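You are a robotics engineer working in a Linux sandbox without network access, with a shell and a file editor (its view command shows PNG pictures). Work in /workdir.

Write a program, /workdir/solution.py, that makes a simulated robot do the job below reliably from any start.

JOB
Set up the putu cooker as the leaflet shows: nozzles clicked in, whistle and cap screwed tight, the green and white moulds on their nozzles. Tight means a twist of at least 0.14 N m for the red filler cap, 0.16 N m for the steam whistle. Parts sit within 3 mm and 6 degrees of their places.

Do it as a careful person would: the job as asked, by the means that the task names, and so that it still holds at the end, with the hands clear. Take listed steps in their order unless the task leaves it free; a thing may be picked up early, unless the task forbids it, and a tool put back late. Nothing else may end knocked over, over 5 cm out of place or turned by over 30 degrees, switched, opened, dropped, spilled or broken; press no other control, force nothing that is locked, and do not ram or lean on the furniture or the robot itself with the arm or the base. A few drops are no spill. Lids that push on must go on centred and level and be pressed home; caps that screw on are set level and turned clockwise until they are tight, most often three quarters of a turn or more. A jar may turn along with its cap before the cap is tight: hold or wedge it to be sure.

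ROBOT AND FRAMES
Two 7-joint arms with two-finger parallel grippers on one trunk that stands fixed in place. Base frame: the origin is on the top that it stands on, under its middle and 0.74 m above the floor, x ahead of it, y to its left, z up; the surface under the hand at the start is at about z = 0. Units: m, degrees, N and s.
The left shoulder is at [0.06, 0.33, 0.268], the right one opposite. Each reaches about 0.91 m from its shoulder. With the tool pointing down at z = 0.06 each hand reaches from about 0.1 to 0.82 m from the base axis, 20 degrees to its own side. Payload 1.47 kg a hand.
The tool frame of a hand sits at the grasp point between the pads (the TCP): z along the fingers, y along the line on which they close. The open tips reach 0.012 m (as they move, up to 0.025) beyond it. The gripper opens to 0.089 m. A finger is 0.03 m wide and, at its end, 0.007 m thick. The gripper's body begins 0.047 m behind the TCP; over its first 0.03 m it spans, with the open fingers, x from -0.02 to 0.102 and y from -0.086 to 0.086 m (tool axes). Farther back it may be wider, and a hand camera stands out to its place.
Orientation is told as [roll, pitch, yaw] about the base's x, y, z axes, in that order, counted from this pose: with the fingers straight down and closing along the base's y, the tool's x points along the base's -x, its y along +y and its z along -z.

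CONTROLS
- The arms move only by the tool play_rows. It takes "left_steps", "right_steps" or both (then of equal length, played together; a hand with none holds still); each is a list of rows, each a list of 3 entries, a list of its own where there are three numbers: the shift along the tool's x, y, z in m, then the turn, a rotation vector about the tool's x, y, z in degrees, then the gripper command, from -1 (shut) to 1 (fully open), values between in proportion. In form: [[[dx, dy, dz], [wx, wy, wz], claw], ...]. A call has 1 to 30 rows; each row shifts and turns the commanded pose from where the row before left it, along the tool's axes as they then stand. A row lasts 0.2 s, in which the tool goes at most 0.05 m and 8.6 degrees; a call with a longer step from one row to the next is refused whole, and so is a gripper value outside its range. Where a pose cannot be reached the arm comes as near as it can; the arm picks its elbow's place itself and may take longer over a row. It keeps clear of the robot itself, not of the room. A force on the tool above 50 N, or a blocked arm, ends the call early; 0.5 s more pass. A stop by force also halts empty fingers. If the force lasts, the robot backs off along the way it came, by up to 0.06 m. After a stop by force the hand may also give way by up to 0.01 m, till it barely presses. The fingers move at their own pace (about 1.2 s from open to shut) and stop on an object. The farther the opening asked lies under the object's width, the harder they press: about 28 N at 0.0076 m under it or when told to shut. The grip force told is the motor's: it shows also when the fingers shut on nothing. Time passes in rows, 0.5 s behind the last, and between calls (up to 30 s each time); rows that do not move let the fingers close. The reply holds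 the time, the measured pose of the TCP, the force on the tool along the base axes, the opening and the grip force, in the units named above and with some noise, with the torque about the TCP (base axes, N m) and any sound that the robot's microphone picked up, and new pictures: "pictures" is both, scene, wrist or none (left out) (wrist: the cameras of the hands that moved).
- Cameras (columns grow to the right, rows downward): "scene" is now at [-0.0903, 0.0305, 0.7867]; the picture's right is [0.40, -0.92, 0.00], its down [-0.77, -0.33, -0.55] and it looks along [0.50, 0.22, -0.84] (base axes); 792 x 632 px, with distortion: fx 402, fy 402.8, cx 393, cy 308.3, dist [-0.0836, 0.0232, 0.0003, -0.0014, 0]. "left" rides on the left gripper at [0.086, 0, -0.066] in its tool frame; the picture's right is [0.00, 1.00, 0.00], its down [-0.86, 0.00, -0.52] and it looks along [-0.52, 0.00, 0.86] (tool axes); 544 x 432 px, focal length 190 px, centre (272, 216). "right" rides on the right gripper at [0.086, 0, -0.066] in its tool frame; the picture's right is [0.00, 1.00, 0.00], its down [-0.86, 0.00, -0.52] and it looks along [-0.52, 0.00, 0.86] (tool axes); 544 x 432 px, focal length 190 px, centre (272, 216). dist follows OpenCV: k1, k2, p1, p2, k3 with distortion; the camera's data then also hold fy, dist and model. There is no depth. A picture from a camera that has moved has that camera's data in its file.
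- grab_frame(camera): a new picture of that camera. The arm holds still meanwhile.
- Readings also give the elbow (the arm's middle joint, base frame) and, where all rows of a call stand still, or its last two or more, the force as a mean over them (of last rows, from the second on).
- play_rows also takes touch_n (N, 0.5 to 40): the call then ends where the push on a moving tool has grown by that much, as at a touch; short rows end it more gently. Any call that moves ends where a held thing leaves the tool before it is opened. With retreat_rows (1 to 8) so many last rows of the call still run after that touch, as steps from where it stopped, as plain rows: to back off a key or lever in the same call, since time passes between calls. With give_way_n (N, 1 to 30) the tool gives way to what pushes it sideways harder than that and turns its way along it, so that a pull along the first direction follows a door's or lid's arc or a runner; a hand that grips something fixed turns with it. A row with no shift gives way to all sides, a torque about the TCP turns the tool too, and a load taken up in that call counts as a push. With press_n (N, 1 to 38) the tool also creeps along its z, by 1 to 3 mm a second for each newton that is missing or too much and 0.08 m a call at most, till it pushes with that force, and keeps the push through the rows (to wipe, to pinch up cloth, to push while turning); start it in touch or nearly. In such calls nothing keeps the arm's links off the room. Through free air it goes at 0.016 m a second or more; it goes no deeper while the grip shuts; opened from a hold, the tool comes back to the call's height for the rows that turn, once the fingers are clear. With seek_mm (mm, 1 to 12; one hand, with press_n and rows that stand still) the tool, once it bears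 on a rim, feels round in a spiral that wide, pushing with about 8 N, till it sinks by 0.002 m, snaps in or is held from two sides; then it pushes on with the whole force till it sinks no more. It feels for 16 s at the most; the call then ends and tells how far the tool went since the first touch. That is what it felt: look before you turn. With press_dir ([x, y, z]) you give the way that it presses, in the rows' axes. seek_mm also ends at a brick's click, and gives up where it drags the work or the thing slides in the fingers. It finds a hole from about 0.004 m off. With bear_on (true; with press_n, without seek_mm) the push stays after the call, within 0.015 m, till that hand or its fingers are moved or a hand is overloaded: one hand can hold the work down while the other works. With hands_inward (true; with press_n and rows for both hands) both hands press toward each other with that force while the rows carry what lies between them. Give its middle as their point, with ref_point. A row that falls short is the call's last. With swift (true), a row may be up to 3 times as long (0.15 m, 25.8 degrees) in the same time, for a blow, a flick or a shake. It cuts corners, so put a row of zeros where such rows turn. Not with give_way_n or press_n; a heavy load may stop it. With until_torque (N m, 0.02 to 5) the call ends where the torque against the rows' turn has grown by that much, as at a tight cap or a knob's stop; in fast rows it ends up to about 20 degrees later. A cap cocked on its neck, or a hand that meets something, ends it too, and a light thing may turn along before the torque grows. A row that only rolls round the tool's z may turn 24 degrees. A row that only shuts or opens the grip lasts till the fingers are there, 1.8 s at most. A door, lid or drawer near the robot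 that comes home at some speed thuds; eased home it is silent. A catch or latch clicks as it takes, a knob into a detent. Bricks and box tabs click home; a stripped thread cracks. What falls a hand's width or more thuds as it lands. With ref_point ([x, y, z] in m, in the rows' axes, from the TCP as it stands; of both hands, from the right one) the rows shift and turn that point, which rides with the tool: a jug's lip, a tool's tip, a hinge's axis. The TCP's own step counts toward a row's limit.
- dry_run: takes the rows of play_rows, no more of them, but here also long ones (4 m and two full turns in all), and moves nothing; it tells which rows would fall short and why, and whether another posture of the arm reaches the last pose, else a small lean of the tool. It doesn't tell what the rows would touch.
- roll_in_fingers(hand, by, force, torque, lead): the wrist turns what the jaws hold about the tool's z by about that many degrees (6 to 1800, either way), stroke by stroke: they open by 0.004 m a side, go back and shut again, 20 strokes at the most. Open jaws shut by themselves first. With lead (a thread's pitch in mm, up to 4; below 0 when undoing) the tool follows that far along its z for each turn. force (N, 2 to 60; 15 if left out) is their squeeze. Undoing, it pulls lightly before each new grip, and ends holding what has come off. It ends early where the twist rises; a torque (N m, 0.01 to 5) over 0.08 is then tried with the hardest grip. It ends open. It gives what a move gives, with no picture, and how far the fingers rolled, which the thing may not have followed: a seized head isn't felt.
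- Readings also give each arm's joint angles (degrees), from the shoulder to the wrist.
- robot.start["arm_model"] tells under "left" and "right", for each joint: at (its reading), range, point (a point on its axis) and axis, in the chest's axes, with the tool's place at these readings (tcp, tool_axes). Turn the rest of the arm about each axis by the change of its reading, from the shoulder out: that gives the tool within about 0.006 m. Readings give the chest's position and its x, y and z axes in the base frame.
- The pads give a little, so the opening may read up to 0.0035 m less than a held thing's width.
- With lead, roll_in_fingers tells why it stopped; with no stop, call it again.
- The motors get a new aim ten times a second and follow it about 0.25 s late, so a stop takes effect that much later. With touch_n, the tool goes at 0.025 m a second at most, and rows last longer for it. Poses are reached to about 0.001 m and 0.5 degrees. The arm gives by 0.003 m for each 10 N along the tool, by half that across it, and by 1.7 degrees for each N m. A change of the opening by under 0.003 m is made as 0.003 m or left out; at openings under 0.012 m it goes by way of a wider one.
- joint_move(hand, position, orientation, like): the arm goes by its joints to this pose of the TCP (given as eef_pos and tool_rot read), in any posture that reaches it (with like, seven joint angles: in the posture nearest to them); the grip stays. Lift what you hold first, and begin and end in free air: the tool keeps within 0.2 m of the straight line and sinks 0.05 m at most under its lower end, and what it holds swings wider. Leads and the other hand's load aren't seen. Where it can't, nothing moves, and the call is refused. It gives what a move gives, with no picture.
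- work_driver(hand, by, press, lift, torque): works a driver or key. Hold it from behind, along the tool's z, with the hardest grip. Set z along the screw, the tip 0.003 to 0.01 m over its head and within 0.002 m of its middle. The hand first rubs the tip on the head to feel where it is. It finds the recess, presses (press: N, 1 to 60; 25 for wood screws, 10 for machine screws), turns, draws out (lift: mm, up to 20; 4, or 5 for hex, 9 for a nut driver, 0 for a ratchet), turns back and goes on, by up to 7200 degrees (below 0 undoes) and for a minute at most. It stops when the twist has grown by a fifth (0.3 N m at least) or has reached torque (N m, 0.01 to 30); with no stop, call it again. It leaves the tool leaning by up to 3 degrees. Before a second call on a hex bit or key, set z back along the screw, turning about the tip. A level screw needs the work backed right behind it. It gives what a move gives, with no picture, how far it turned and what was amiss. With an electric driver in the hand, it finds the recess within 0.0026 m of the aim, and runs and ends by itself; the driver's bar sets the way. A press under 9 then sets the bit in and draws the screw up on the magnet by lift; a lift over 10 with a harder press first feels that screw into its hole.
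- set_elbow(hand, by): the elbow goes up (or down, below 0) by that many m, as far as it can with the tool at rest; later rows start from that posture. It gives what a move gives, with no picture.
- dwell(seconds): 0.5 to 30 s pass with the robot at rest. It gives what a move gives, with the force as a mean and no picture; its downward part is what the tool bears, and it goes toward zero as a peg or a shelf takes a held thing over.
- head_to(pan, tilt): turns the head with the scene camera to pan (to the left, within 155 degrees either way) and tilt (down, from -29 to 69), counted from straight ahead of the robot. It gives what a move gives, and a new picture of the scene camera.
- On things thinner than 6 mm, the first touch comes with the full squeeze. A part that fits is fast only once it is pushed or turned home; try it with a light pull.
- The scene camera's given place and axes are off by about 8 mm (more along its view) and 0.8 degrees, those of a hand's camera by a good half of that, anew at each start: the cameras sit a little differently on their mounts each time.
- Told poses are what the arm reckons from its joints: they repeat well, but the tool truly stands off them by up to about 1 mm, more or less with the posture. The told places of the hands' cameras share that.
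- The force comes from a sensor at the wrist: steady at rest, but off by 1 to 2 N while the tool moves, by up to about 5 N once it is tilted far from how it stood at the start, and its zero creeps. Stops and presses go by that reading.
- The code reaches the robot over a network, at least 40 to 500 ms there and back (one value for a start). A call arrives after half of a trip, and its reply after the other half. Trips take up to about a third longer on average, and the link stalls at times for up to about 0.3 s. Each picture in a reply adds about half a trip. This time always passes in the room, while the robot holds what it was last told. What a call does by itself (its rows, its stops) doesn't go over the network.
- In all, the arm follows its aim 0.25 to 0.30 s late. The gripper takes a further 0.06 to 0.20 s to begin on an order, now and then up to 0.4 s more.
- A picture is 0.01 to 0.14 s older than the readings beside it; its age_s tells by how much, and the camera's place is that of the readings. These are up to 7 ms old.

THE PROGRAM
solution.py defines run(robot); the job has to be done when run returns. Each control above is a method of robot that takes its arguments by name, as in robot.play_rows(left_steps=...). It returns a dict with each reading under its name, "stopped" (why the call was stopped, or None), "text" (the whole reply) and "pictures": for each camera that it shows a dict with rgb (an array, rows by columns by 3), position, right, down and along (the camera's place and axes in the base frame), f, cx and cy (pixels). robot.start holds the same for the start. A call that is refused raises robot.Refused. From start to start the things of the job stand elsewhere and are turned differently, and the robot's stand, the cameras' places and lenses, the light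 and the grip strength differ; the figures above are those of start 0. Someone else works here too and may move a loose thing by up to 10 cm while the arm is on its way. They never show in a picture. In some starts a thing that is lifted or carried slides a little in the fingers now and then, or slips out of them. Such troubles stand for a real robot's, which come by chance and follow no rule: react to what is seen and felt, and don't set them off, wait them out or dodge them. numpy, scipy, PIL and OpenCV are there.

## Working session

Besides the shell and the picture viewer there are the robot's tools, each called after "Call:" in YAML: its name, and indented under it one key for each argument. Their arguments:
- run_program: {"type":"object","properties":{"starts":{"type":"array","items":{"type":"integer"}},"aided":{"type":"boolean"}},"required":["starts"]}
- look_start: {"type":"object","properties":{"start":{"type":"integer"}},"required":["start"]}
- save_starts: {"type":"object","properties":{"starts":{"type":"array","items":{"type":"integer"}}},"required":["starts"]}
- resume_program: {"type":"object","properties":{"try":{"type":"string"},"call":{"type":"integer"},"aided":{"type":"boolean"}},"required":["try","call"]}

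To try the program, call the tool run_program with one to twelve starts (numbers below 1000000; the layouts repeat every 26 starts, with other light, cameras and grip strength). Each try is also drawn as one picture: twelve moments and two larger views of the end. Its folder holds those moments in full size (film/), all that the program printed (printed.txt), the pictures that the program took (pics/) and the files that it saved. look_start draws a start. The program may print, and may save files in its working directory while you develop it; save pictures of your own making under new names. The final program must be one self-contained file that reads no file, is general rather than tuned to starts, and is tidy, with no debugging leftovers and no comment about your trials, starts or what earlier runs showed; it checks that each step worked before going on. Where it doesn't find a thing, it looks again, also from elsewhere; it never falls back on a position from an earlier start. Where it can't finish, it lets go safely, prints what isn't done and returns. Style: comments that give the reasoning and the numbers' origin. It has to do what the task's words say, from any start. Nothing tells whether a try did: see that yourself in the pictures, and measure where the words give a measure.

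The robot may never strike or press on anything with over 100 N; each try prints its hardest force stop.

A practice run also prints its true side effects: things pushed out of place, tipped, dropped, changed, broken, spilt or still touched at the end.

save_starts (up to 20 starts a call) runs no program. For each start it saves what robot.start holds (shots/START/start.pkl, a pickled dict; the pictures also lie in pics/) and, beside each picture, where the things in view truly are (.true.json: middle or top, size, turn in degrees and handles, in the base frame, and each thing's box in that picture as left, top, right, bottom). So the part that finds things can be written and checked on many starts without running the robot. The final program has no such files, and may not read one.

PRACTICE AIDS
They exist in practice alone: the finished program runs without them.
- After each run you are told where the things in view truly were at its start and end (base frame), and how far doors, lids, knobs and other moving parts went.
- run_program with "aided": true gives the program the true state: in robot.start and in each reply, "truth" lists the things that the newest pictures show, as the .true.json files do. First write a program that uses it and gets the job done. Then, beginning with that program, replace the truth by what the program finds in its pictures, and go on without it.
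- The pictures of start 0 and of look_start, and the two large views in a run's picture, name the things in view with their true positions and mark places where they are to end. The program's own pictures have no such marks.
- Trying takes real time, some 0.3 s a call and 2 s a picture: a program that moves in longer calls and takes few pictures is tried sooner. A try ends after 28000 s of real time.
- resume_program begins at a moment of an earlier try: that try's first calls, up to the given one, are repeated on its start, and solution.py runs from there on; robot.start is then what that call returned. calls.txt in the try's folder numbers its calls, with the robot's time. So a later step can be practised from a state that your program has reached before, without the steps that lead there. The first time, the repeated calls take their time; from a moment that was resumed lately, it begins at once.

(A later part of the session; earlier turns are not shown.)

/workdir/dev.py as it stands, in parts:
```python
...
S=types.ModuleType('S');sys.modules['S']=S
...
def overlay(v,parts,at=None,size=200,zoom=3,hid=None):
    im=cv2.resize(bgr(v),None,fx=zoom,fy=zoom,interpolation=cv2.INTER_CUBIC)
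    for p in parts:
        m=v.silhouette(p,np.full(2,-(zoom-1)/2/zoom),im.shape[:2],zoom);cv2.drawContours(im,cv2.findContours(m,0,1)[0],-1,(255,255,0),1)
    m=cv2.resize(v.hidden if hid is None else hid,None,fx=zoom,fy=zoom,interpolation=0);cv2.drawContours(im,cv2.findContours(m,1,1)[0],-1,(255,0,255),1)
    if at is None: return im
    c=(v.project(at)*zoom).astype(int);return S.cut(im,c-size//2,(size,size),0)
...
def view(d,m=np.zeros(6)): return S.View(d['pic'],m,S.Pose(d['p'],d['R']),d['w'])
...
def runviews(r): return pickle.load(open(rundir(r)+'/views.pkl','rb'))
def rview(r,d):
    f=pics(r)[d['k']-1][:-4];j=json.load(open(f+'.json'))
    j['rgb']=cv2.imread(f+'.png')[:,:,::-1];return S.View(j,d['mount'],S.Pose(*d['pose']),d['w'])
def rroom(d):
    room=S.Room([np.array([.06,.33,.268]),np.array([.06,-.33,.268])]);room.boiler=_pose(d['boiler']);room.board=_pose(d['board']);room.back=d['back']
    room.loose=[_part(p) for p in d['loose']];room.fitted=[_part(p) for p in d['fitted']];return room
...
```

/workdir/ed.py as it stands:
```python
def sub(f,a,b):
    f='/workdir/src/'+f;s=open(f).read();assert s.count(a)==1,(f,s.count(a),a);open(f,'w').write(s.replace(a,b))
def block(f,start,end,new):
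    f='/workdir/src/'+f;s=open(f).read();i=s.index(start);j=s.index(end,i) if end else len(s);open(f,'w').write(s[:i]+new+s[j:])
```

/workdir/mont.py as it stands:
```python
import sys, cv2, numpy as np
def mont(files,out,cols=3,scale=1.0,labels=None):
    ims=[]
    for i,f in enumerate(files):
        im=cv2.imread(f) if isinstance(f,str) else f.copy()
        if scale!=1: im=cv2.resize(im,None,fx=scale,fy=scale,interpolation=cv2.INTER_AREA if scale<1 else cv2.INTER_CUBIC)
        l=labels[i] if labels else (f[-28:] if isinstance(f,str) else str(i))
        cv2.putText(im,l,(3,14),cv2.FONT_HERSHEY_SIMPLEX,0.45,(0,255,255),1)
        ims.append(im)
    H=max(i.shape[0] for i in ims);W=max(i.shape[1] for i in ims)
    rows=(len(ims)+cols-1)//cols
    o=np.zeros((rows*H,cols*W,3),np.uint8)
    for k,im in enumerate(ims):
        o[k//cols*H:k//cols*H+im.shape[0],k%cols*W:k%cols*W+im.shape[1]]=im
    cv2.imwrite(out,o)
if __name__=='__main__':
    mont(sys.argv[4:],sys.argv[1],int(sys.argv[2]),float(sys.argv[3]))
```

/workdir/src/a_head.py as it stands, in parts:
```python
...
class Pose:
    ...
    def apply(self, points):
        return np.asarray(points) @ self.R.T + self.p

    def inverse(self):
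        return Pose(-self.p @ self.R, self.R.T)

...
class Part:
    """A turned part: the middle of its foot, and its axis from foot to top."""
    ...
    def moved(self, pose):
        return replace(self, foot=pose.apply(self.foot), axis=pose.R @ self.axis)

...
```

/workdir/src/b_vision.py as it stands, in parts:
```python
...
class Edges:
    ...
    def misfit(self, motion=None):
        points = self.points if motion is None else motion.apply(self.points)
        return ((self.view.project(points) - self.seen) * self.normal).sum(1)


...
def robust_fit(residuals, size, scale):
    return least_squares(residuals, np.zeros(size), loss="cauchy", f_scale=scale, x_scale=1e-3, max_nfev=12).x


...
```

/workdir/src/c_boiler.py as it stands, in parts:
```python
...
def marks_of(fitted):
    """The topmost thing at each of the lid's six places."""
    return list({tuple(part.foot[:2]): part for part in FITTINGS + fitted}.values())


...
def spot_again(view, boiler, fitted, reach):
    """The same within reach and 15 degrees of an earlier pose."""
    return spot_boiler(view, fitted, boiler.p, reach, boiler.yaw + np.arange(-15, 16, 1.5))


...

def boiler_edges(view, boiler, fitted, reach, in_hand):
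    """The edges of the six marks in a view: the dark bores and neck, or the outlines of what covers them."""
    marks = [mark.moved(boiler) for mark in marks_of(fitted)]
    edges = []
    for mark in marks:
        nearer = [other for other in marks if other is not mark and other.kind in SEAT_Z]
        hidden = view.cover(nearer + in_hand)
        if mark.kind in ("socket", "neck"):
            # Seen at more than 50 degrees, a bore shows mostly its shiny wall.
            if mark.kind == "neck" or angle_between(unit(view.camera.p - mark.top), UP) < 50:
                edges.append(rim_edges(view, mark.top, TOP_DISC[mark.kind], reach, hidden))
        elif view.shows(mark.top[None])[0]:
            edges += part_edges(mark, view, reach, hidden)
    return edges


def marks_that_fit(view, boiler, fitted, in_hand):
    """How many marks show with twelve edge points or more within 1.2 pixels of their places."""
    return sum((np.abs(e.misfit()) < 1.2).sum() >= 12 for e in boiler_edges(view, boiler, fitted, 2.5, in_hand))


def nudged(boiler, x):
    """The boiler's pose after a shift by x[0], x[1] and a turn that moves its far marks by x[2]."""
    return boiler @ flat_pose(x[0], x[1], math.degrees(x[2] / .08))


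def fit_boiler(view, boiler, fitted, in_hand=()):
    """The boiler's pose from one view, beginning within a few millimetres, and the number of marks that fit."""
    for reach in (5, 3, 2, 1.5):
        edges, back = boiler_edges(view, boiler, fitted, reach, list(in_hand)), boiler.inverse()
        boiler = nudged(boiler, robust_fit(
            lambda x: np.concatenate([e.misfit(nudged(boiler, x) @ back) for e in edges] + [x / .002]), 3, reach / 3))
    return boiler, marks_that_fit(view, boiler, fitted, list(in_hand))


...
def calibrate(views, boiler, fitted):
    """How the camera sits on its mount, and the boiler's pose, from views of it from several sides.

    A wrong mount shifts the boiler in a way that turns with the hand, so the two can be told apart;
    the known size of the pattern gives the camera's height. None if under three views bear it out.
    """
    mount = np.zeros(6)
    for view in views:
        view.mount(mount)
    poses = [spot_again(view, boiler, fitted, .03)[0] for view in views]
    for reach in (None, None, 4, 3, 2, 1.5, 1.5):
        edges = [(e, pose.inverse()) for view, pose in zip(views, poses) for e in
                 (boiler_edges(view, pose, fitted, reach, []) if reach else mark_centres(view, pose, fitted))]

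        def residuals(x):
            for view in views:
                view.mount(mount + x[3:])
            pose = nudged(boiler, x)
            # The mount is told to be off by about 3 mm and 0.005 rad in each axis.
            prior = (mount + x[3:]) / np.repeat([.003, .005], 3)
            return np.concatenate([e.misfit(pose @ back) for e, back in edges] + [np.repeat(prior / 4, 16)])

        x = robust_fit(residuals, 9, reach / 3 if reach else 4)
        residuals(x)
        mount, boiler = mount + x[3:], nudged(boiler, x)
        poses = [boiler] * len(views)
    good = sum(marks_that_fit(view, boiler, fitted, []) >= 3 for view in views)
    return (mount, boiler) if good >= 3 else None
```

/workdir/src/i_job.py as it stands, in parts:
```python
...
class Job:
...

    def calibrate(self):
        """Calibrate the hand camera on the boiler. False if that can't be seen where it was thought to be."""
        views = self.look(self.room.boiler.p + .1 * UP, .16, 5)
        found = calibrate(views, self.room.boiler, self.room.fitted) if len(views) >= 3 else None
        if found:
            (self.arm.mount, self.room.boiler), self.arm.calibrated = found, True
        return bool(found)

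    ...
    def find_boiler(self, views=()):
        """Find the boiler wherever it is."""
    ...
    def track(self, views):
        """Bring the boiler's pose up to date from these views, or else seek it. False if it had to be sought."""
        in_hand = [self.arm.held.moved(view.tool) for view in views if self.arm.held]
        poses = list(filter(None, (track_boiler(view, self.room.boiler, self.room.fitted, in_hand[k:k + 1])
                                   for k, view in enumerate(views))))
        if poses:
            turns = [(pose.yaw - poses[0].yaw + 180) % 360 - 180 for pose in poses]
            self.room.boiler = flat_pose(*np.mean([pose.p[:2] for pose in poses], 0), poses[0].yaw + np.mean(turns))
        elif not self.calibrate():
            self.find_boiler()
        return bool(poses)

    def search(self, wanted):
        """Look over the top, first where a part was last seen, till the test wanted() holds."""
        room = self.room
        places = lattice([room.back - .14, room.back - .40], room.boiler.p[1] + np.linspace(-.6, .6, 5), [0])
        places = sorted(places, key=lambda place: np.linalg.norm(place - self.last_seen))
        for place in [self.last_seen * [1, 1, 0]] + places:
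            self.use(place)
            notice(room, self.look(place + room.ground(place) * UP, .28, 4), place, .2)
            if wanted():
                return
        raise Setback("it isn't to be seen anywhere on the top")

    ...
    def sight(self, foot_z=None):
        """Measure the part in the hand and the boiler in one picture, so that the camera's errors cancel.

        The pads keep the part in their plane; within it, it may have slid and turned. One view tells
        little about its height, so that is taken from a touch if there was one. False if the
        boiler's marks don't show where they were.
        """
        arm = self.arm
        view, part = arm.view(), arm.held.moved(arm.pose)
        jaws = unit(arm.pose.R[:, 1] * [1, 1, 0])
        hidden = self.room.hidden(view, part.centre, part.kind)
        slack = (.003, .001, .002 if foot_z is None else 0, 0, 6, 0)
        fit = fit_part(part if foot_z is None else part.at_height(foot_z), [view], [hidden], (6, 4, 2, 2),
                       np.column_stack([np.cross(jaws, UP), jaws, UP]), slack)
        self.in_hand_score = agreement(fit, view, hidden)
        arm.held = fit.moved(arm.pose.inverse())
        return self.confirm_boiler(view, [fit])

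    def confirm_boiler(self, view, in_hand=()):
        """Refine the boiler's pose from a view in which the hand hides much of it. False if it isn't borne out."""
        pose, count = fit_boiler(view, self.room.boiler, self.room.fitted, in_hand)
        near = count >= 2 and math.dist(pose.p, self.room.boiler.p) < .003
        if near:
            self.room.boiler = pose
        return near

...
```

View /workdir/m.png

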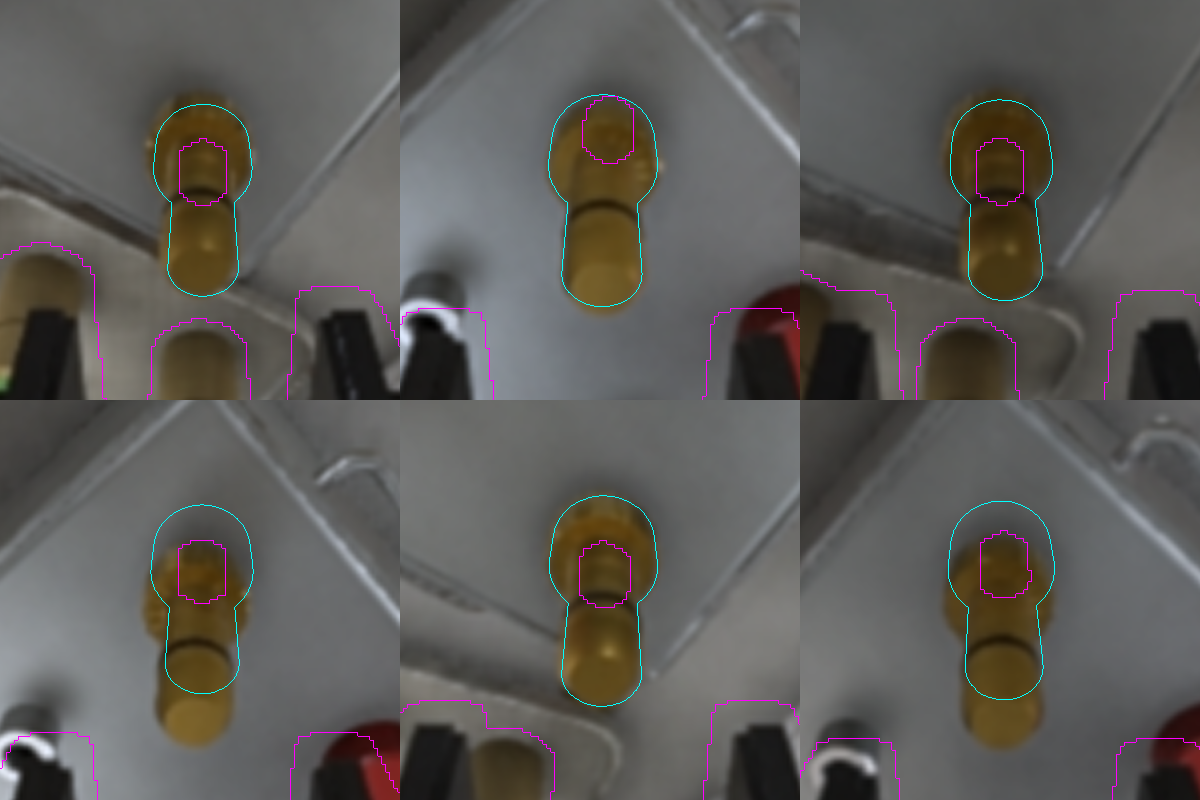

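```bash
cd /workdir && cat > t21.py <<'EOF'
from dev import *
ims=[]
for r,k in (('026_start2',38),('026_start3',37),('026_start6',34)):
    V=[d for d in runviews(r) if k-1<=d['k']<=k];vs=[rview(r,d) for d in V];room=rroom(V[-1])
    print(r,room.boiler.p,room.boiler.yaw)
    for v in vs:
        sp,sc=S.spot_again(v,room.boiler,room.fitted,.025)
        for g in (room.boiler,sp):
            p,c=S.fit_boiler(v,g,room.fitted);print('   ',g.p,round(g.yaw,1),round(sc,2),'->',p.p,round(p.yaw,2),c,[int((abs(e.misfit())<1.2).sum()) for e in S.boiler_edges(v,p,room.fitted,2.5,[])])
        ims.append(overlay(v,[m.moved(room.boiler) for m in S.marks_of(room.fitted)],zoom=1))
cv2.imwrite('m.png',np.vstack([np.hstack(ims[::2]),np.hstack(ims[1::2])]))
EOF
python3 t21.py
```

```text
026_start2 [0.3445 0.0827 0.    ] -93.75614877974603
    [0.3445 0.0827 0.    ] -93.8 0.87 -> [0.3445 0.0829 0.    ] -93.62 5 [90, 91, 32, 30, 0, 32]
    [0.3435 0.0837 0.    ] -93.8 0.87 -> [0.3445 0.0829 0.    ] -93.62 5 [90, 91, 32, 30, 0, 32]
    [0.3445 0.0827 0.    ] -93.8 0.74 -> [0.3447 0.0833 0.    ] -93.69 2 [107, 6, 30]
    [0.3535 0.0717 0.    ] -95.3 0.74 -> [0.3527 0.0703 0.    ] -93.24 4 [1, 12, 20, 18, 16]
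026_start3 [0.377 0.14  0.   ] -93.1683217544427
    [0.377 0.14  0.   ] -93.2 0.75 -> [0.3752 0.1397 0.    ] -92.02 2 [113, 0, 26]
    [0.384 0.129 0.   ] -94.7 0.75 -> [0.3845 0.1281 0.    ] -93.14 3 [1, 13, 23, 12]
    [0.377 0.14  0.   ] -93.2 0.87 -> [0.3772 0.1402 0.    ] -93.17 5 [95, 99, 31, 32, 0, 32]
    [0.376 0.141 0.   ] -93.2 0.87 -> [0.3772 0.1402 0.    ] -93.17 5 [95, 99, 31, 32, 0, 32]
026_start6 [0.3451 0.1311 0.    ] -87.33203411674177
    [0.3451 0.1311 0.    ] -87.3 0.85 -> [0.3452 0.1308 0.    ] -87.1 5 [91, 98, 29, 32, 0, 32]
    [0.3441 0.1321 0.    ] -87.3 0.85 -> [0.3452 0.1308 0.    ] -87.1 5 [91, 98, 29, 32, 0, 32]
    [0.3451 0.1311 0.    ] -87.3 0.79 -> [0.3455 0.1317 0.    ] -87.7 2 [111, 0, 16]
    [0.3541 0.1201 0.    ] -87.3 0.79 -> [0.3538 0.1193 0.    ] -87.42 3 [3, 14, 14, 19]
```

View /workdir/m.png

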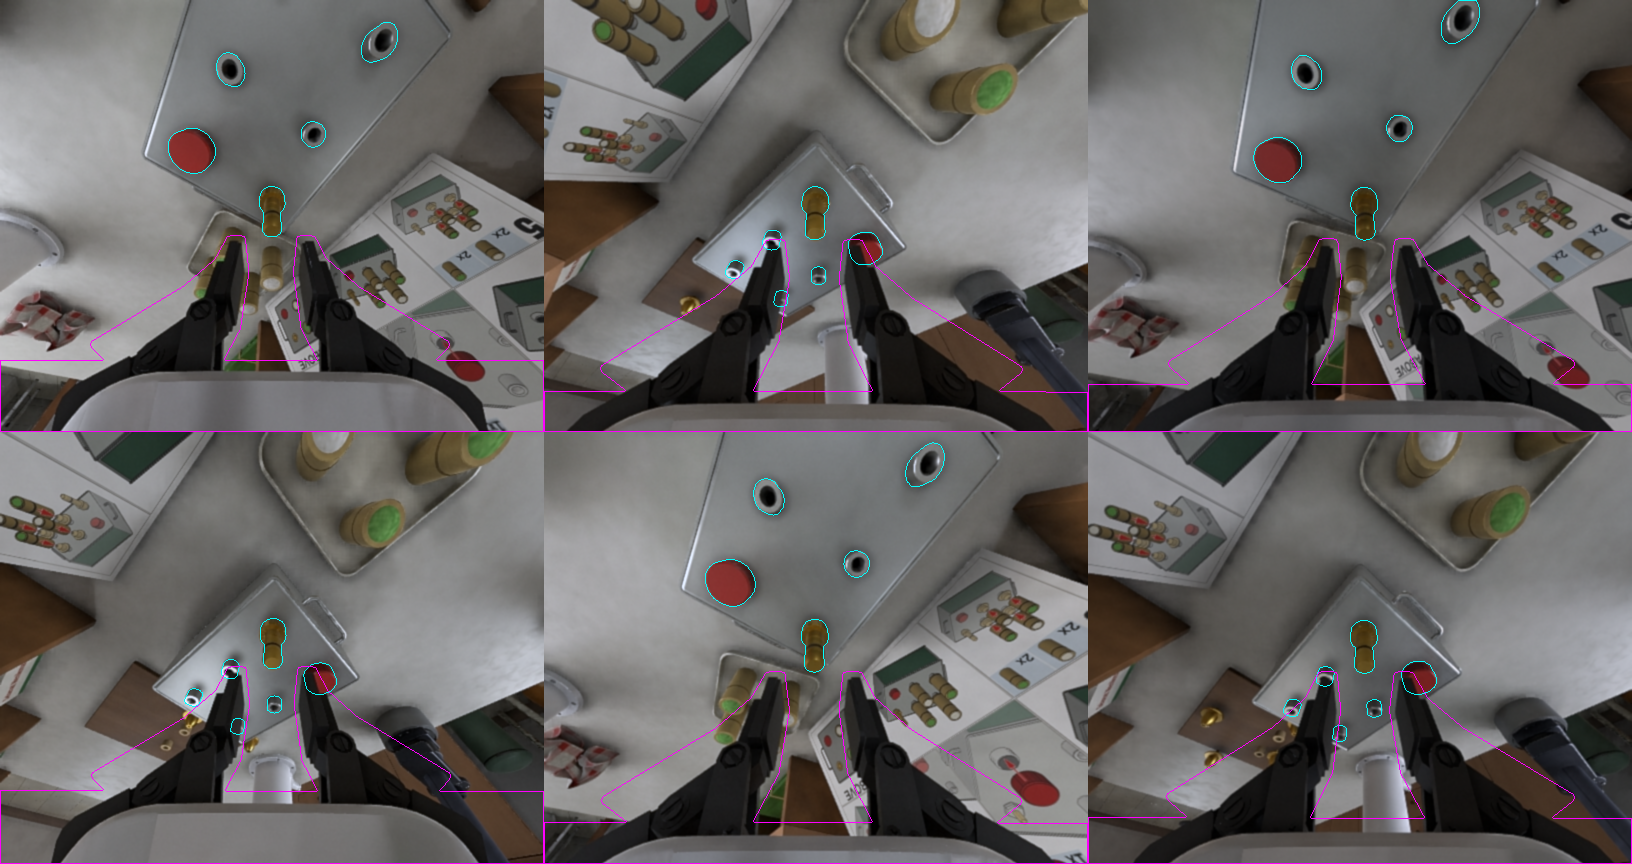

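```bash
cd /workdir && cat > /tmp/e4.py <<'EOF'
from ed import *
sub('c_boiler.py','''def boiler_edges(view, boiler, fitted, reach, in_hand):
    """The edges of the six marks in a view: the dark bores and neck, or the outlines of what covers them."""
    marks = [mark.moved(boiler) for mark in marks_of(fitted)]
''','''def boiler_edges(view, boiler, fitted, reach, held=None):
    """The edges of the six marks in a view: the dark bores and neck, or the outlines of what covers them."""
    marks = [mark.moved(boiler) for mark in marks_of(fitted)]
    in_hand = [held.moved(view.tool)] if held else []
''')
block('c_boiler.py','def marks_that_fit','def nudged','''def matches(views, boiler, fitted, held=None):
    """For each mark that fits in a view, its number of edge points within 1.2 pixels of their places: 12 or more."""
    counts = [(np.abs(e.misfit()) < 1.2).sum() for view in views for e in boiler_edges(view, boiler, fitted, 2.5, held)]
    return [count for count in counts if count >= 12]


''')
block('c_boiler.py','def fit_boiler','def calibrate','''def fit_boiler(views, boiler, fitted, held):
    """The boiler's pose from these views, beginning within a few millimetres; and the matches for it."""
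    for reach in (5, 3, 2, 1.5):
        edges, back = [e for view in views for e in boiler_edges(view, boiler, fitted, reach, held)], boiler.inverse()
        boiler = nudged(boiler, robust_fit(
            lambda x: np.concatenate([e.misfit(nudged(boiler, x) @ back) for e in edges] + [x / .002]), 3, reach / 3))
    return boiler, matches(views, boiler, fitted, held)


def track_boiler(views, boiler, fitted, held):
    """The boiler's pose, if it is still within 25 mm and 15 degrees of the last one; else None.

    Chance matches have a dozen or two of points each, true ones from 30 to over 100.
    """
    guesses = [boiler] + [spot_again(view, boiler, fitted, .025)[0] for view in views]
    pose, counts = max((fit_boiler(views, guess, fitted, held) for guess in guesses), key=lambda fit: sum(fit[1]))
    return pose if sum(count >= 25 for count in counts) >= 3 else None


''')
sub('c_boiler.py',"boiler_edges(view, pose, fitted, reach, []) if reach","boiler_edges(view, pose, fitted, reach) if reach")
sub('c_boiler.py',"marks_that_fit(view, boiler, fitted, []) >= 3 for","len(matches([view], boiler, fitted)) >= 3 for")
block('i_job.py','        in_hand = [self.arm.held.moved(view.tool)','    def search(','''        pose = track_boiler(views, self.room.boiler, self.room.fitted, self.arm.held)
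        if pose:
            self.room.boiler = pose
        elif not self.calibrate():
            self.find_boiler()
        return bool(pose)

''')
sub('i_job.py','return self.confirm_boiler(view, [fit])','return self.confirm_boiler(view)')
sub('i_job.py','def confirm_boiler(self, view, in_hand=()):','def confirm_boiler(self, view):')
sub('i_job.py','''        pose, count = fit_boiler(view, self.room.boiler, self.room.fitted, in_hand)
        near = count >= 2 and''','''        pose, counts = fit_boiler([view], self.room.boiler, self.room.fitted, self.arm.held)
        near = sum(count >= 25 for count in counts) >= 2 and''')
EOF
python3 /tmp/e4.py; cat > t22.py <<'EOF'
from dev import *
# replay all inspections / confirmations
for r in sys.argv[1:]:
    V=runviews(r);i=0;out=[];co=[]
    while i<len(V):
        d=V[i];T=[t for t in d['truth'] or [] if 'boiler' in t['name']]
        if 'inspect' in d['by'] and 'track' not in d['by']:
            vs=[rview(r,x) for x in V[i:i+2]];room=rroom(d);i+=1
            p=S.track_boiler(vs,room.boiler,room.fitted,None)
            out.append('None' if p is None else f"{np.linalg.norm((p.p-T[0]['centre'])[:2])*1e3:.1f}/{sum(c>=25 for c in S.matches(vs,p,room.fitted))}")
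        elif d['by'][-1] in('sight','screw_down','press_home'):
            room=rroom(d);p,c=S.fit_boiler([rview(r,d)],room.boiler,room.fitted,dev_part(d['held']) if 0 else (None if d['held'] is None else S.Part(*d['held'])))
            co.append(f"{d['by'][-1][:2]}{np.linalg.norm((p.p-T[0]['centre'])[:2])*1e3:.1f}/{sum(x>=25 for x in c)}" if T else '?')
        i+=1
    print(r,' '.join(out));print('   ',' '.join(co))
EOF
python3 t22.py 026_start{2,5,6,7,12}; cut -c1-200 runs/026_start7/log.txt | grep -B8 -A14 "slipped"
```

```text
026_start2 1.1/8 0.9/8 1.0/10 1.1/7 1.1/9 1.0/9 0.6/11 0.6/11 0.7/11 0.8/12 0.4/10 0.5/11 0.5/16 0.7/17 0.6/12 1.1/13 0.9/14 1.2/15
    si1.6/2 si0.6/1 sc0.8/5 si0.8/3 sc0.8/4 sc0.8/5 si0.8/4 pr0.6/6 si1.3/6 pr0.6/6 si0.5/7 pr0.6/6 si0.5/7 pr0.6/5 si0.5/7 si0.8/6 si0.7/8 si1.1/7
026_start5 0.1/6 0.3/6 0.5/10 0.4/8 0.8/6 0.7/8 0.7/12 0.5/11 0.6/14 0.5/15 0.5/15 0.3/15 0.5/12 0.5/13 0.2/15 0.3/17
    si0.3/2 sc0.3/5 si1.1/5 si1.3/5 sc0.4/4 si0.5/4 pr0.7/4 si0.6/6 pr0.8/7 si0.6/6 pr1.0/4 si0.5/9 pr0.3/7 si0.4/7 si0.8/8 si0.3/8 si0.6/7
026_start6 0.2/7 0.4/7 0.4/9 0.3/7 0.4/6 0.2/7 1.1/11 0.9/13 0.5/13 0.8/12 0.8/10 1.0/12 1.0/12 0.8/13 1.2/13 1.0/14 1.0/14 1.1/14
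    si0.2/3 sc0.0/5 si1.4/5 si1.2/3 sc0.2/4 sc0.5/1 si0.8/3 pr1.2/6 si0.5/5 pr0.3/6 si0.8/6 pr1.5/5 si0.7/7 pr1.0/6 si0.9/8 si0.9/6 si0.8/6 si0.9/9
026_start7 0.3/7 0.4/7 0.4/9 0.2/7 0.9/9 0.8/11 0.4/12 0.5/12 0.9/10 0.8/10 0.6/11 0.8/12 0.4/12 0.5/13 0.5/13 0.1/16
    si0.3/4 sc0.3/4 si1.2/5 sc1.0/2 si0.3/4 pr0.9/6 si0.2/6 pr0.3/6 si0.3/6 pr1.7/4 si0.4/8 pr1.1/6 si0.5/8 si0.6/6 si0.3/7 si0.1/8
026_start12 0.6/6 0.5/7 0.4/9 0.4/6 0.6/9 0.3/10 0.5/12 0.2/12 0.5/10 0.7/10 0.6/14 0.6/13 0.4/12 0.2/12 0.2/15 0.7/13
    si0.5/1 si0.5/0 sc0.3/5 si1.3/1 sc0.5/4 si0.6/4 pr0.9/6 si0.5/4 pr0.3/6 si0.8/7 pr1.4/6 si0.5/8 pr0.7/5 si0.5/7 si0.1/8 si0.3/7 si0.5/7
[131 p28 331s]   touch 3 False foot 0.1018 [-0.1 -0.5  2.1]
[132 p28 334s]   touch 5 False foot 0.0941 [ 0.2 -0.9  1.4]
[142 p30 349s]  inspect whistle 0.0964 score 0.88 err[0.3 0.4 1.3] tilt 0.0/0 B[0.3682 0.0951] -86.00 err[0.2 0.1]
[169 p31 488s]  rolled 1062 62 [0.4179 0.0257 0.1187] True
[171 p31 504s]  rolled 1 1 [0.4182 0.0263 0.1196] True
[179 p33 516s]  inspect whistle 0.0923 score 0.86 err[0.2 0.  1.2] tilt 0.0/0 B[0.368  0.0947] -85.94 err[ 0.  -0.3]
[188 p36 531s] found nozzle [0.2382 0.2537 0.0289] 0 err[ 0.2 -0.3 -0.1] tilt 0.0/0
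[197 p37 552s]    STOPPED play_rows stopped in row 5 (left hand): the held thing left the tool; the commanded pose is now the measured one
[198 p37 554s] SETBACK nozzle it slipped out of the fingers @ ['pick_up', 'carry']
[206 p41 565s]  searched [('green mould', [0.382, -0.132, 0.042], 0), ('green mould', [0.39, -0.213, 0.039], 0), ('white mould', [0.461, -0.124, 0.041], 0), ('white mould', [0.472, -0.203, 0.042], 0),
[212 p44 575s] found nozzle [0.2385 0.2545 0.0287] 0 err[ 0.5  0.5 -0.3] tilt 0.0/0
[219 p45 589s]  closed left w 0.0231 pitch 10 cost 0.48 lean 10 [ 28. -30.   0. 175.  -7.  43. 154.]
[225 p46 600s]  sight () True score 0.97 dfoot [-0.6 -0.  -0.1] dpitch 0.7 err[ 0.2 -0.1  0.6] tilt 0.8/1 B[0.3679 0.0948] -85.96 err[-0.1 -0.2]
[227 p46 605s]   touch 3 False foot 0.0981 [ 0.1 -0.2 -0.2]
[228 p46 608s]   touch 15 False foot 0.0919 [-0.5 -0.2  0.2]
[235 p48 620s]  inspect nozzle 0.0924 score 0.69 err[-0.1 -0.7  1.2] tilt 0.0/0 B[0.3671 0.0946] -85.94 err[-0.9 -0.4]
[241 p49 634s]    heard snap play_rows
[241 p49 634s]   touch 20 False foot 0.0878 [-0.1  0.   0. ]
[247 p51 642s]  inspect nozzle 0.0872 score 0.82 err[-0.1 -0.6 -0. ] tilt 0.0/0 B[0.3672 0.0948] -85.93 err[-0.8 -0.2]
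[255 p54 657s] found nozzle [0.2991 0.3    0.0291] 0 err[0.1 0.  0.1] tilt 0.0/0
[262 p55 671s]  closed left w 0.0228 pitch 0 cost 0.33 lean 0 [  6. -25.   2. 174.   1.  30.  66.]
[267 p56 679s]  sight () True score 0.92 dfoot [-0.6  0.  -0.2] dpitch -0.5 err[ 0.4 -0.   0.9] tilt 0.5/0 B[0.3679 0.0949] -85.97 err[-0.1 -0.1]
[269 p56 684s]   touch 3 False foot 0.097 [ 0.1  0.2 -0.9]
```

```bash
cd /workdir && cat > /tmp/e5.py <<'EOF'
from ed import *
sub('i_job.py','near = sum(count >= 25 for count in counts) >= 2 and','near = len(counts) >= 2 and sum(counts) >= 50 and')
EOF
python3 /tmp/e5.py; cat > sm.py <<'EOF'
# short summary of a run's log: only the unusual lines
import sys,re,glob
for f in sorted(glob.glob(f'/workdir/runs/{sys.argv[1]}*/log.txt')):
    print('==',f.split('/')[-2]);L=open(f).read().split('\n');touch=0;last=''
    for l in L:
        keep=any(k in l for k in('SETBACK','STOPPED','REFUSED','relayed','end cpu','INJECT')) or ('heard' in l and 'snap' not in l)
        m=re.search(r'sight.*?(True|False) score (\S+) dfoot \[(.*?)\] dpitch (\S+)',l)
        if m: keep=m[1]=='False' or (m[2]!='None' and float(m[2])<.6) or max(abs(float(x)) for x in m[3].split())>2 or abs(float(m[4]))>4 or 'sight ()' not in l
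        m=re.search(r'closed.*pitch (\S+).*lean (\d+)',l)
        if m: keep=abs(int(m[1]))>30 or int(m[2])>40
        m=re.search(r'inspect.*score (\S+)',l)
        if m: keep=float(m[1])<.6
        if ' rolled' in l and int(l.split('rolled')[1].split()[0])>15: keep=True
        if keep and l[18:60]!=last: print(l[:int(sys.argv[2]) if len(sys.argv)>2 else 150]);last=l[18:60]
EOF
python3 sm.py 026_start5; python3 sm.py 026_start6; python3 sm.py 026_start7;python3 sm.py 026_start12; python3 sm.py 026_start3 | head -12
```

```text
== 026_start5
[105 p21 299s]  rolled 901 1 [ 0.3922 -0.0263  0.1142] True
[129 p27 357s]  closed left w 0.0269 pitch -120 cost 1.08 lean 16 [ -2. -32.  -0. 177.  -2.  51.  -2.]
[135 p27 372s]  relayed [0.3776 0.3804 0.0223] 95
[150 p31 403s]  closed left w 0.0157 pitch 60 cost 0.82 lean 36 [ 13.  12.  -3. 140. -33.  57. -27.]
[161 p33 420s]  sight (0.1034,) True score None dfoot [ 0.9 -0.   1.9] dpitch -2.2 err[-0.1 -0.8  0.3] tilt 0.4/2 B[0.3414 0.0412] -22.04 err[0.4 1.2]
[264 p36 683s]  rolled 1062 62 [0.4241 0.0543 0.1189] True
[347 p53 868s]  sight () True score 0.46 dfoot [-3.7  0.  -0.2] dpitch 9.4 err[-0.1  0.3  1.2] tilt 9.5/0 B[0.3405 0.0397] -22.06 err[-0.5 -0.3]
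[637 p111 1462s] end cpu 65
== 026_start6
[98 p21 248s]  rolled 862 62 [0.3065 0.0573 0.1137] True
[132 p27 316s]  closed left w 0.0157 pitch 60 cost 0.82 lean 36 [-42.  20.   6. 128.  45.  51.  42.]
[146 p29 336s]  sight (0.1034,) True score None dfoot [1.3 0.  1.8] dpitch -1.8 err[-0.4  0.5  0.3] tilt 0.5/2 B[0.3459 0.1302] -87.39 err[ 0.9 -0.8]
[230 p32 542s]  rolled 1062 62 [0.3937 0.0614 0.1182] True
[240 p34 570s] SETBACK whistle it doesn't show on its station @ ['inspect']
[615 p112 1241s] end cpu 54
== 026_start7
[89 p21 251s]  rolled 901 1 [0.3318 0.02   0.1142] True
[120 p27 314s]  closed left w 0.0155 pitch 60 cost 0.82 lean 36 [ -8.   2.   4. 155.  85.  31.  40.]
[169 p31 488s]  rolled 1062 62 [0.4179 0.0257 0.1187] True
[197 p37 552s]    STOPPED play_rows stopped in row 5 (left hand): the held thing left the tool; the commanded pose is now the measured one
[198 p37 554s] SETBACK nozzle it slipped out of the fingers @ ['pick_up', 'carry']
[543 p114 1207s] end cpu 54
== 026_start12
[65 p17 106s]  closed left w 0.0355 pitch -40 cost 0.67 lean 9 [  10.   10.   -2.  144.   -6.   17. -163.]
[76 p19 120s]  sight (0.0987,) False score 0.33 dfoot [-0.7  0.  -1. ] dpitch 3.0 err[-1.4  1.1  1.8] tilt 2.9/1 B[0.3895 0.0489] -89.60 err[-0.5 -0.1
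[113 p22 260s]  rolled 901 1 [ 0.3494 -0.0239  0.1138] True
[141 p28 315s]  closed left w 0.016 pitch 80 cost 0.85 lean 17 [  9.   5.  -2. 145.  -5.  47. -10.]
[193 p32 493s]  rolled 1110 10 [ 0.4362 -0.0251  0.1174] True
[564 p105 1138s]  sight () True score 0.58 dfoot [-1.1  0.2 -0.2] dpitch 0.8 err[ 0.1 -0.5 -2.7] tilt 0.8/0 B[0.3904 0.0466] -89.73 err[ 0.4 -0.4]
[578 p107 1161s] end cpu 53
== 026_start3
[101 p21 250s]  rolled 900 0 [0.3313 0.0715 0.1139] True
[136 p27 315s]  closed left w 0.0256 pitch -110 cost 1.19 lean 1 [ -5.  10.   0. 139.  -0.  32. 165.]
[145 p27 330s]  relayed [0.2205 0.1007 0.0119] 95
[164 p31 358s]  closed left w 0.016 pitch 70 cost 1.07 lean 27 [ 54.   8.  10. 145. -16.  53. -14.]
[212 p35 523s]  rolled 1062 62 [0.4174 0.0659 0.1193] True
[224 p37 551s] SETBACK whistle it doesn't show on its station @ ['inspect']
[241 p40 590s]  rolled 17 17 [0.4174 0.0649 0.1195] True
[243 p40 605s]  rolled 17 17 [0.4175 0.0651 0.1191] True
[388 p70 866s]    STOPPED play_rows stopped in row 2 (left hand): the held thing left the tool; the commanded pose is now the measured one
[530 p121 1065s] SETBACK nozzle it isn't to be seen anywhere on the top @ ['pick_up', 'find', 'search']
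[1105 p335 1908s] SETBACK nozzle it isn't to be seen anywhere on the top @ ['pick_up', 'find', 'search']
```

```bash
cd /workdir && grep -B6 -A12 "left the tool" runs/026_start3/log.txt | cut -c1-190; grep -A75 "161 p33" runs/026_start5/log.txt | head -80 | cut -c1-120 | awk 'NR<8 || (NR%4==0)' | head -24; grep -A8 "347 p53" runs/026_start5/log.txt | cut -c1-160
```

```text
[371 p67 832s]   touch 3 False foot 0.0969 [-1.3  0.2 -0.5]
[372 p67 836s]   touch 15 False foot 0.0926 [-1.5 -0.2  0.4]
[379 p69 846s]  inspect nozzle 0.0921 score 0.72 err[ 0.3  0.1 -0.1] tilt 0.0/1 B[0.3772 0.14  ] -93.22 err[0.2 0. ]
[386 p70 861s]   touch 20 False foot 0.0925 [-1.1  0.1 -0.2]
[387 p70 865s]    heard snap play_rows
[387 p70 865s]   touch 30 False foot 0.0885 [-1.9 -0.6  2.7]
[388 p70 866s]    STOPPED play_rows stopped in row 2 (left hand): the held thing left the tool; the commanded pose is now the measured one
[394 p72 873s]  inspect nozzle 0.0867 score 0.71 err[-0.1  0.1 -0.5] tilt 0.0/0 B[0.3769 0.14  ] -93.15 err[-0.1 -0. ]
[509 p113 1038s] calibrate right True [-0.0004  0.0052 -0.0047 -0.0051 -0.0013 -0.0012]
[530 p121 1065s] SETBACK nozzle it isn't to be seen anywhere on the top @ ['pick_up', 'find', 'search']
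[648 p165 1234s] SETBACK nozzle it isn't to be seen anywhere on the top @ ['pick_up', 'find', 'search']
[691 p181 1300s]  searched [('green mould', [0.377, -0.105, 0.041], 0), ('white mould', [0.469, -0.171, 0.041], 0), ('green mould', [0.39, -0.184, 0.041], 0), ('white mould', [0.456, -0.092,
[820 p228 1486s] SETBACK nozzle it isn't to be seen anywhere on the top @ ['pick_up', 'find', 'search']
[936 p272 1660s] SETBACK nozzle it isn't to be seen anywhere on the top @ ['pick_up', 'find', 'search']
[976 p288 1720s]  searched [('green mould', [0.377, -0.105, 0.041], 0), ('white mould', [0.469, -0.171, 0.041], 0), ('green mould', [0.39, -0.184, 0.041], 0), ('white mould', [0.456, -0.092,
[1105 p335 1908s] SETBACK nozzle it isn't to be seen anywhere on the top @ ['pick_up', 'find', 'search']
[1229 p379 2086s] SETBACK nozzle it isn't to be seen anywhere on the top @ ['pick_up', 'find', 'search']
[1345 p423 2257s] SETBACK nozzle it isn't to be seen anywhere on the top @ ['pick_up', 'find', 'search']
[1464 p467 2434s] SETBACK nozzle it isn't to be seen anywhere on the top @ ['pick_up', 'find', 'search']
[161 p33 420s]  sight (0.1034,) True score None dfoot [ 0.9 -0.   1.9] dpitch -2.2 err[-0.1 -0.8  0.3] tilt 0.4/2 B[0.34
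[164 p33 425s]   touch 3 False foot 0.1034 [-0.5 -0.9 -0.5]
[165 p33 427s]   touch 5 False foot 0.1034 [-0.8 -0.7  0.1]
[168 p33 431s]   touch 3 False foot 0.1036 [-0.5 -0.9 -0.5]
[169 p33 432s]   touch 5 False foot 0.1035 [-0.8 -0.6 -0.2]
[172 p33 436s]   touch 3 False foot 0.1035 [-0.9 -0.9 -0.7]
[173 p33 438s]   touch 5 False foot 0.1035 [-0.8 -1.  -0.1]
[176 p33 442s]   touch 3 False foot 0.1035 [-0.4 -0.7 -0.3]
[184 p33 454s]   touch 3 False foot 0.1034 [-0.4 -0.8 -0.7]
[192 p33 465s]   touch 3 False foot 0.1034 [-0.3 -0.7 -0.5]
[200 p33 477s]   touch 3 False foot 0.1036 [-0.2 -1.3 -0.7]
[208 p33 488s]   touch 3 False foot 0.1036 [-0.4 -1.  -0.6]
[216 p33 499s]   touch 3 False foot 0.1032 [-0.7 -0.7 -0.2]
[224 p33 511s]   touch 3 False foot 0.0949 [-0.8 -1.   0. ]
[276 p38 716s]  inspect whistle 0.0928 score 0.81 err[0.4 0.2 1.7] tilt 0.0/0 B[0.3406 0.0396] -22.26 err[-0.4 -0.4]
[302 p43 771s]   touch 3 False foot 0.0978 [0.7 0.3 0.6]
[319 p46 811s]   touch 30 False foot 0.0919 [-1.3  3.6  5.4]
[336 p51 846s] found nozzle [0.2773 0.2616 0.0293] 0 err[-0.7 -0.4  0.3] tilt 0.0/0
[350 p53 876s]   touch 15 False foot 0.0929 [-0.4  1.1  0.5]
[366 p56 914s]   touch 30 False foot 0.0879 [-0.4  1.5  2.3]
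[394 p63 969s]  sight () True score 0.93 dfoot [-0.2  0.1  0.1] dpitch 0.5 err[ 0.5 -0.5  0.3] tilt 0.5/1 B[0.3407 0.039
[411 p66 1008s]    heard snap play_rows
[441 p72 1069s]  closed left w 0.0227 pitch 0 cost 0.33 lean 0 [-21.   3.   5. 147.  -0.  30. 164.]
[457 p75 1099s]  inspect nozzle 0.093 score 0.89 err[-0.3  0.6  0.8] tilt 0.0/1 B[0.3409 0.0396] -22.23 err[-0.1 -0.4]
[347 p53 868s]  sight () True score 0.46 dfoot [-3.7  0.  -0.2] dpitch 9.4 err[-0.1  0.3  1.2] tilt 9.5/0 B[0.3405 0.0397] -22.06 err[-0.5 -0.3]
[349 p53 872s]   touch 3 False foot 0.0979 [-0.3  1.9  0.3]
[350 p53 876s]   touch 15 False foot 0.0929 [-0.4  1.1  0.5]
[357 p55 887s]  inspect nozzle 0.0935 score 0.92 err[-0.4 -0.6  1.3] tilt 0.0/0 B[0.3405 0.0394] -22.24 err[-0.5 -0.6]
[365 p56 909s]   touch 20 False foot 0.0925 [-0.3  0.8  1.9]
[366 p56 914s]    heard snap play_rows
[366 p56 914s]   touch 30 False foot 0.0879 [-0.4  1.5  2.3]
[373 p58 927s]  inspect nozzle 0.0877 score 0.94 err[-0.4 -0.4  0.5] tilt 0.0/0 B[0.3405 0.0395] -22.17 err[-0.5 -0.5]
[382 p61 943s] found nozzle [0.3736 0.3016 0.0291] 0 err[-0.4 -0.4  0.1] tilt 0.0/0
```

```bash
cd /workdir && cat > t23.py <<'EOF'
from dev import *
ims=[]
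for r in ['026_start5','026_start6','026_start7','026_start12','026_start3','026_start2','022_start0','022_start4']:
    A=runviews(r);V=[(i,d) for i,d in enumerate(A) if d['by'][-1]=='sight' and d['held'][0]=='whistle']
    i,d=V[-1];v=rview(r,d);room=rroom(d);p=S.Part(*d['held']).moved(v.tool)
    b,c=S.fit_boiler([v],room.boiler,room.fitted,S.Part(*d['held']))
    nxt=[x for x in A[i:] if 'inspect' in x['by']][:2];b2=S.track_boiler([rview(r,x) for x in nxt],room.boiler,rroom(nxt[0]).fitted,None)
    prev=rroom(V[0][1]).boiler
    st=np.r_[S.STUD,0]
    print(r,len(V),'single-prev',((b.apply(st)-prev.apply(st))*1e3)[:2].round(1),'next-prev',((b2.apply(st)-prev.apply(st))*1e3)[:2].round(1),c,'toolx',v.tool.R[:2,0].round(1),'z',v.tool.R[:,2].round(2))
    ims.append(overlay(v,[p]+[m.moved(b) for m in S.marks_of(room.fitted)],p.foot,400,2))
cv2.imwrite('m.png',np.vstack([np.hstack(ims[:4]),np.hstack(ims[4:])]))
EOF
python3 t23.py; for r in 026_start{5,6,7,12,3,2} 022_start{0,4}; do echo $r $(awk '/found whistle/{f=1} /inspect whistle/{f=0} f&&/touch 3/' runs/$r/log.txt | awk '{print $8}' | tr '\n' ' '); awk '/found whistle/{f=1} /inspect whistle/{f=0} f&&/sight/' runs/$r/log.txt | cut -c15-150; done
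```

```text
026_start5 2 single-prev [0.5 0.8] next-prev [-0.3 -1. ] [np.int64(80), np.int64(29), np.int64(30), np.int64(29), np.int64(28)] toolx [-0.1 -0.5] z [-0.22 -0.82 -0.53]
026_start6 2 single-prev [ 0.4 -1.3] next-prev [ 0.2 -0.5] [np.int64(82), np.int64(27), np.int64(31), np.int64(22)] toolx [-0.1  0.5] z [-0.22  0.82 -0.52]
026_start7 1 single-prev [-0.6 -1. ] next-prev [-0.  -0.2] [np.int64(78), np.int64(29), np.int64(32), np.int64(27), np.int64(28)] toolx [-0.1  0.5] z [-0.22  0.84 -0.5 ]
026_start12 1 single-prev [-1.2 -1.9] next-prev [-0.6 -1.3] [np.int64(17), np.int64(29)] toolx [0.  0.2] z [ 0.26  0.95 -0.18]
026_start3 1 single-prev [-0.4 -0.9] next-prev [ 0.1 -0.5] [np.int64(82), np.int64(27), np.int64(25), np.int64(28)] toolx [-0.1  0.3] z [-0.24  0.91 -0.34]
026_start2 1 single-prev [-0.6  0.4] next-prev [-0.1  0.4] [np.int64(103), np.int64(32), np.int64(31), np.int64(21)] toolx [-0.5  0.8] z [ 0.17 -0.3  -0.94]
022_start0 1 single-prev [-0.5  0.3] next-prev [-0.1  0.4] [np.int64(84), np.int64(29), np.int64(25), np.int64(21)] toolx [ 0.1 -0.3] z [ 0.25 -0.91 -0.34]
022_start4 1 single-prev [ 0.1 -0.5] next-prev [-0.1 -1.3] [np.int64(71), np.int64(30), np.int64(26)] toolx [0.2 0.8] z [-0.13 -0.48 -0.87]
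026_start5 0.025 0.1037 0.1034 0.1036 0.1035 0.1035 0.1033 0.1034 0.1032 0.1034 0.1035 0.1036 0.1035 0.1036 0.1034 0.1032 0.1032 0.0949
  sight () True score None dfoot [1.1 0.  1.7] dpitch -2.0 err[-0.  -0.9  0.8] tilt 2.1/0 B[0.3412 0.0411] -21.96 err[0.2 1.1]
  sight (0.1034,) True score None dfoot [ 0.9 -0.   1.9] dpitch -2.2 err[-0.1 -0.8  0.3] tilt 0.4/2 B[0.3414 0.0412] -22.04 err[0.4 1.2]
026_start6 0.1032 0.1036 0.1033 0.1035 0.1034 0.1031 0.1035 0.1032 0.1031 0.1031 0.1032 0.1026 0.0947
  sight () True score None dfoot [ 0.7 -0.   1.2] dpitch -1.6 err[0.5 0.3 0.7] tilt 1.7/0 B[0.3461 0.1302] -87.36 err[ 1.1 -0.8]
  sight (0.1034,) True score None dfoot [1.3 0.  1.8] dpitch -1.8 err[-0.4  0.5  0.3] tilt 0.5/2 B[0.3459 0.1302] -87.39 err[ 0.9 -0.8]
026_start7 0.1018
  sight () True score None dfoot [ 0.3 -0.   0.6] dpitch -0.7 err[-0.5 -0.6 -0.6] tilt 0.7/1 B[0.3676 0.0938] -85.85 err[-0.4 -1.2]
026_start12 0.1024
  sight () True score None dfoot [ 0.1 -0.3  0.4] dpitch -0.1 err[ 0.1 -0.6  0.4] tilt 0.2/0 B[0.3898 0.0467] -89.61 err[-0.2 -1.3]
026_start3 0.0144 0.0959
  sight () True score None dfoot [-0.2  0.  -0.1] dpitch -0.4 err[-0.4 -0.4  0.8] tilt 0.3/1 B[0.3768 0.1399] -93.15 err[-0.2 -1.1]
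026_start2 0.0251 0.0949
  sight () True score None dfoot [-0.8 -0.1  0.2] dpitch 0.7 err[-0.2  0.3  0.2] tilt 0.7/0 B[0.3442 0.0828] -93.61 err[0.2 0.8]
022_start0 0.0956
  sight () True score None dfoot [-0.1  0.  -0. ] dpitch 0.0 err[-0.4 -0.2  1.2] tilt 0.1/1 B[0.3804 0.149 ] 87.67 err[-0.6 -0. ]
022_start4 0.0958
  sight () True score None dfoot [-0.4  0.2 -0.3] dpitch 1.1 err[0.5 0.3 0.6] tilt 1.1/0 B[0.3774 0.1315] -92.51 err[0.4 0.5]
```

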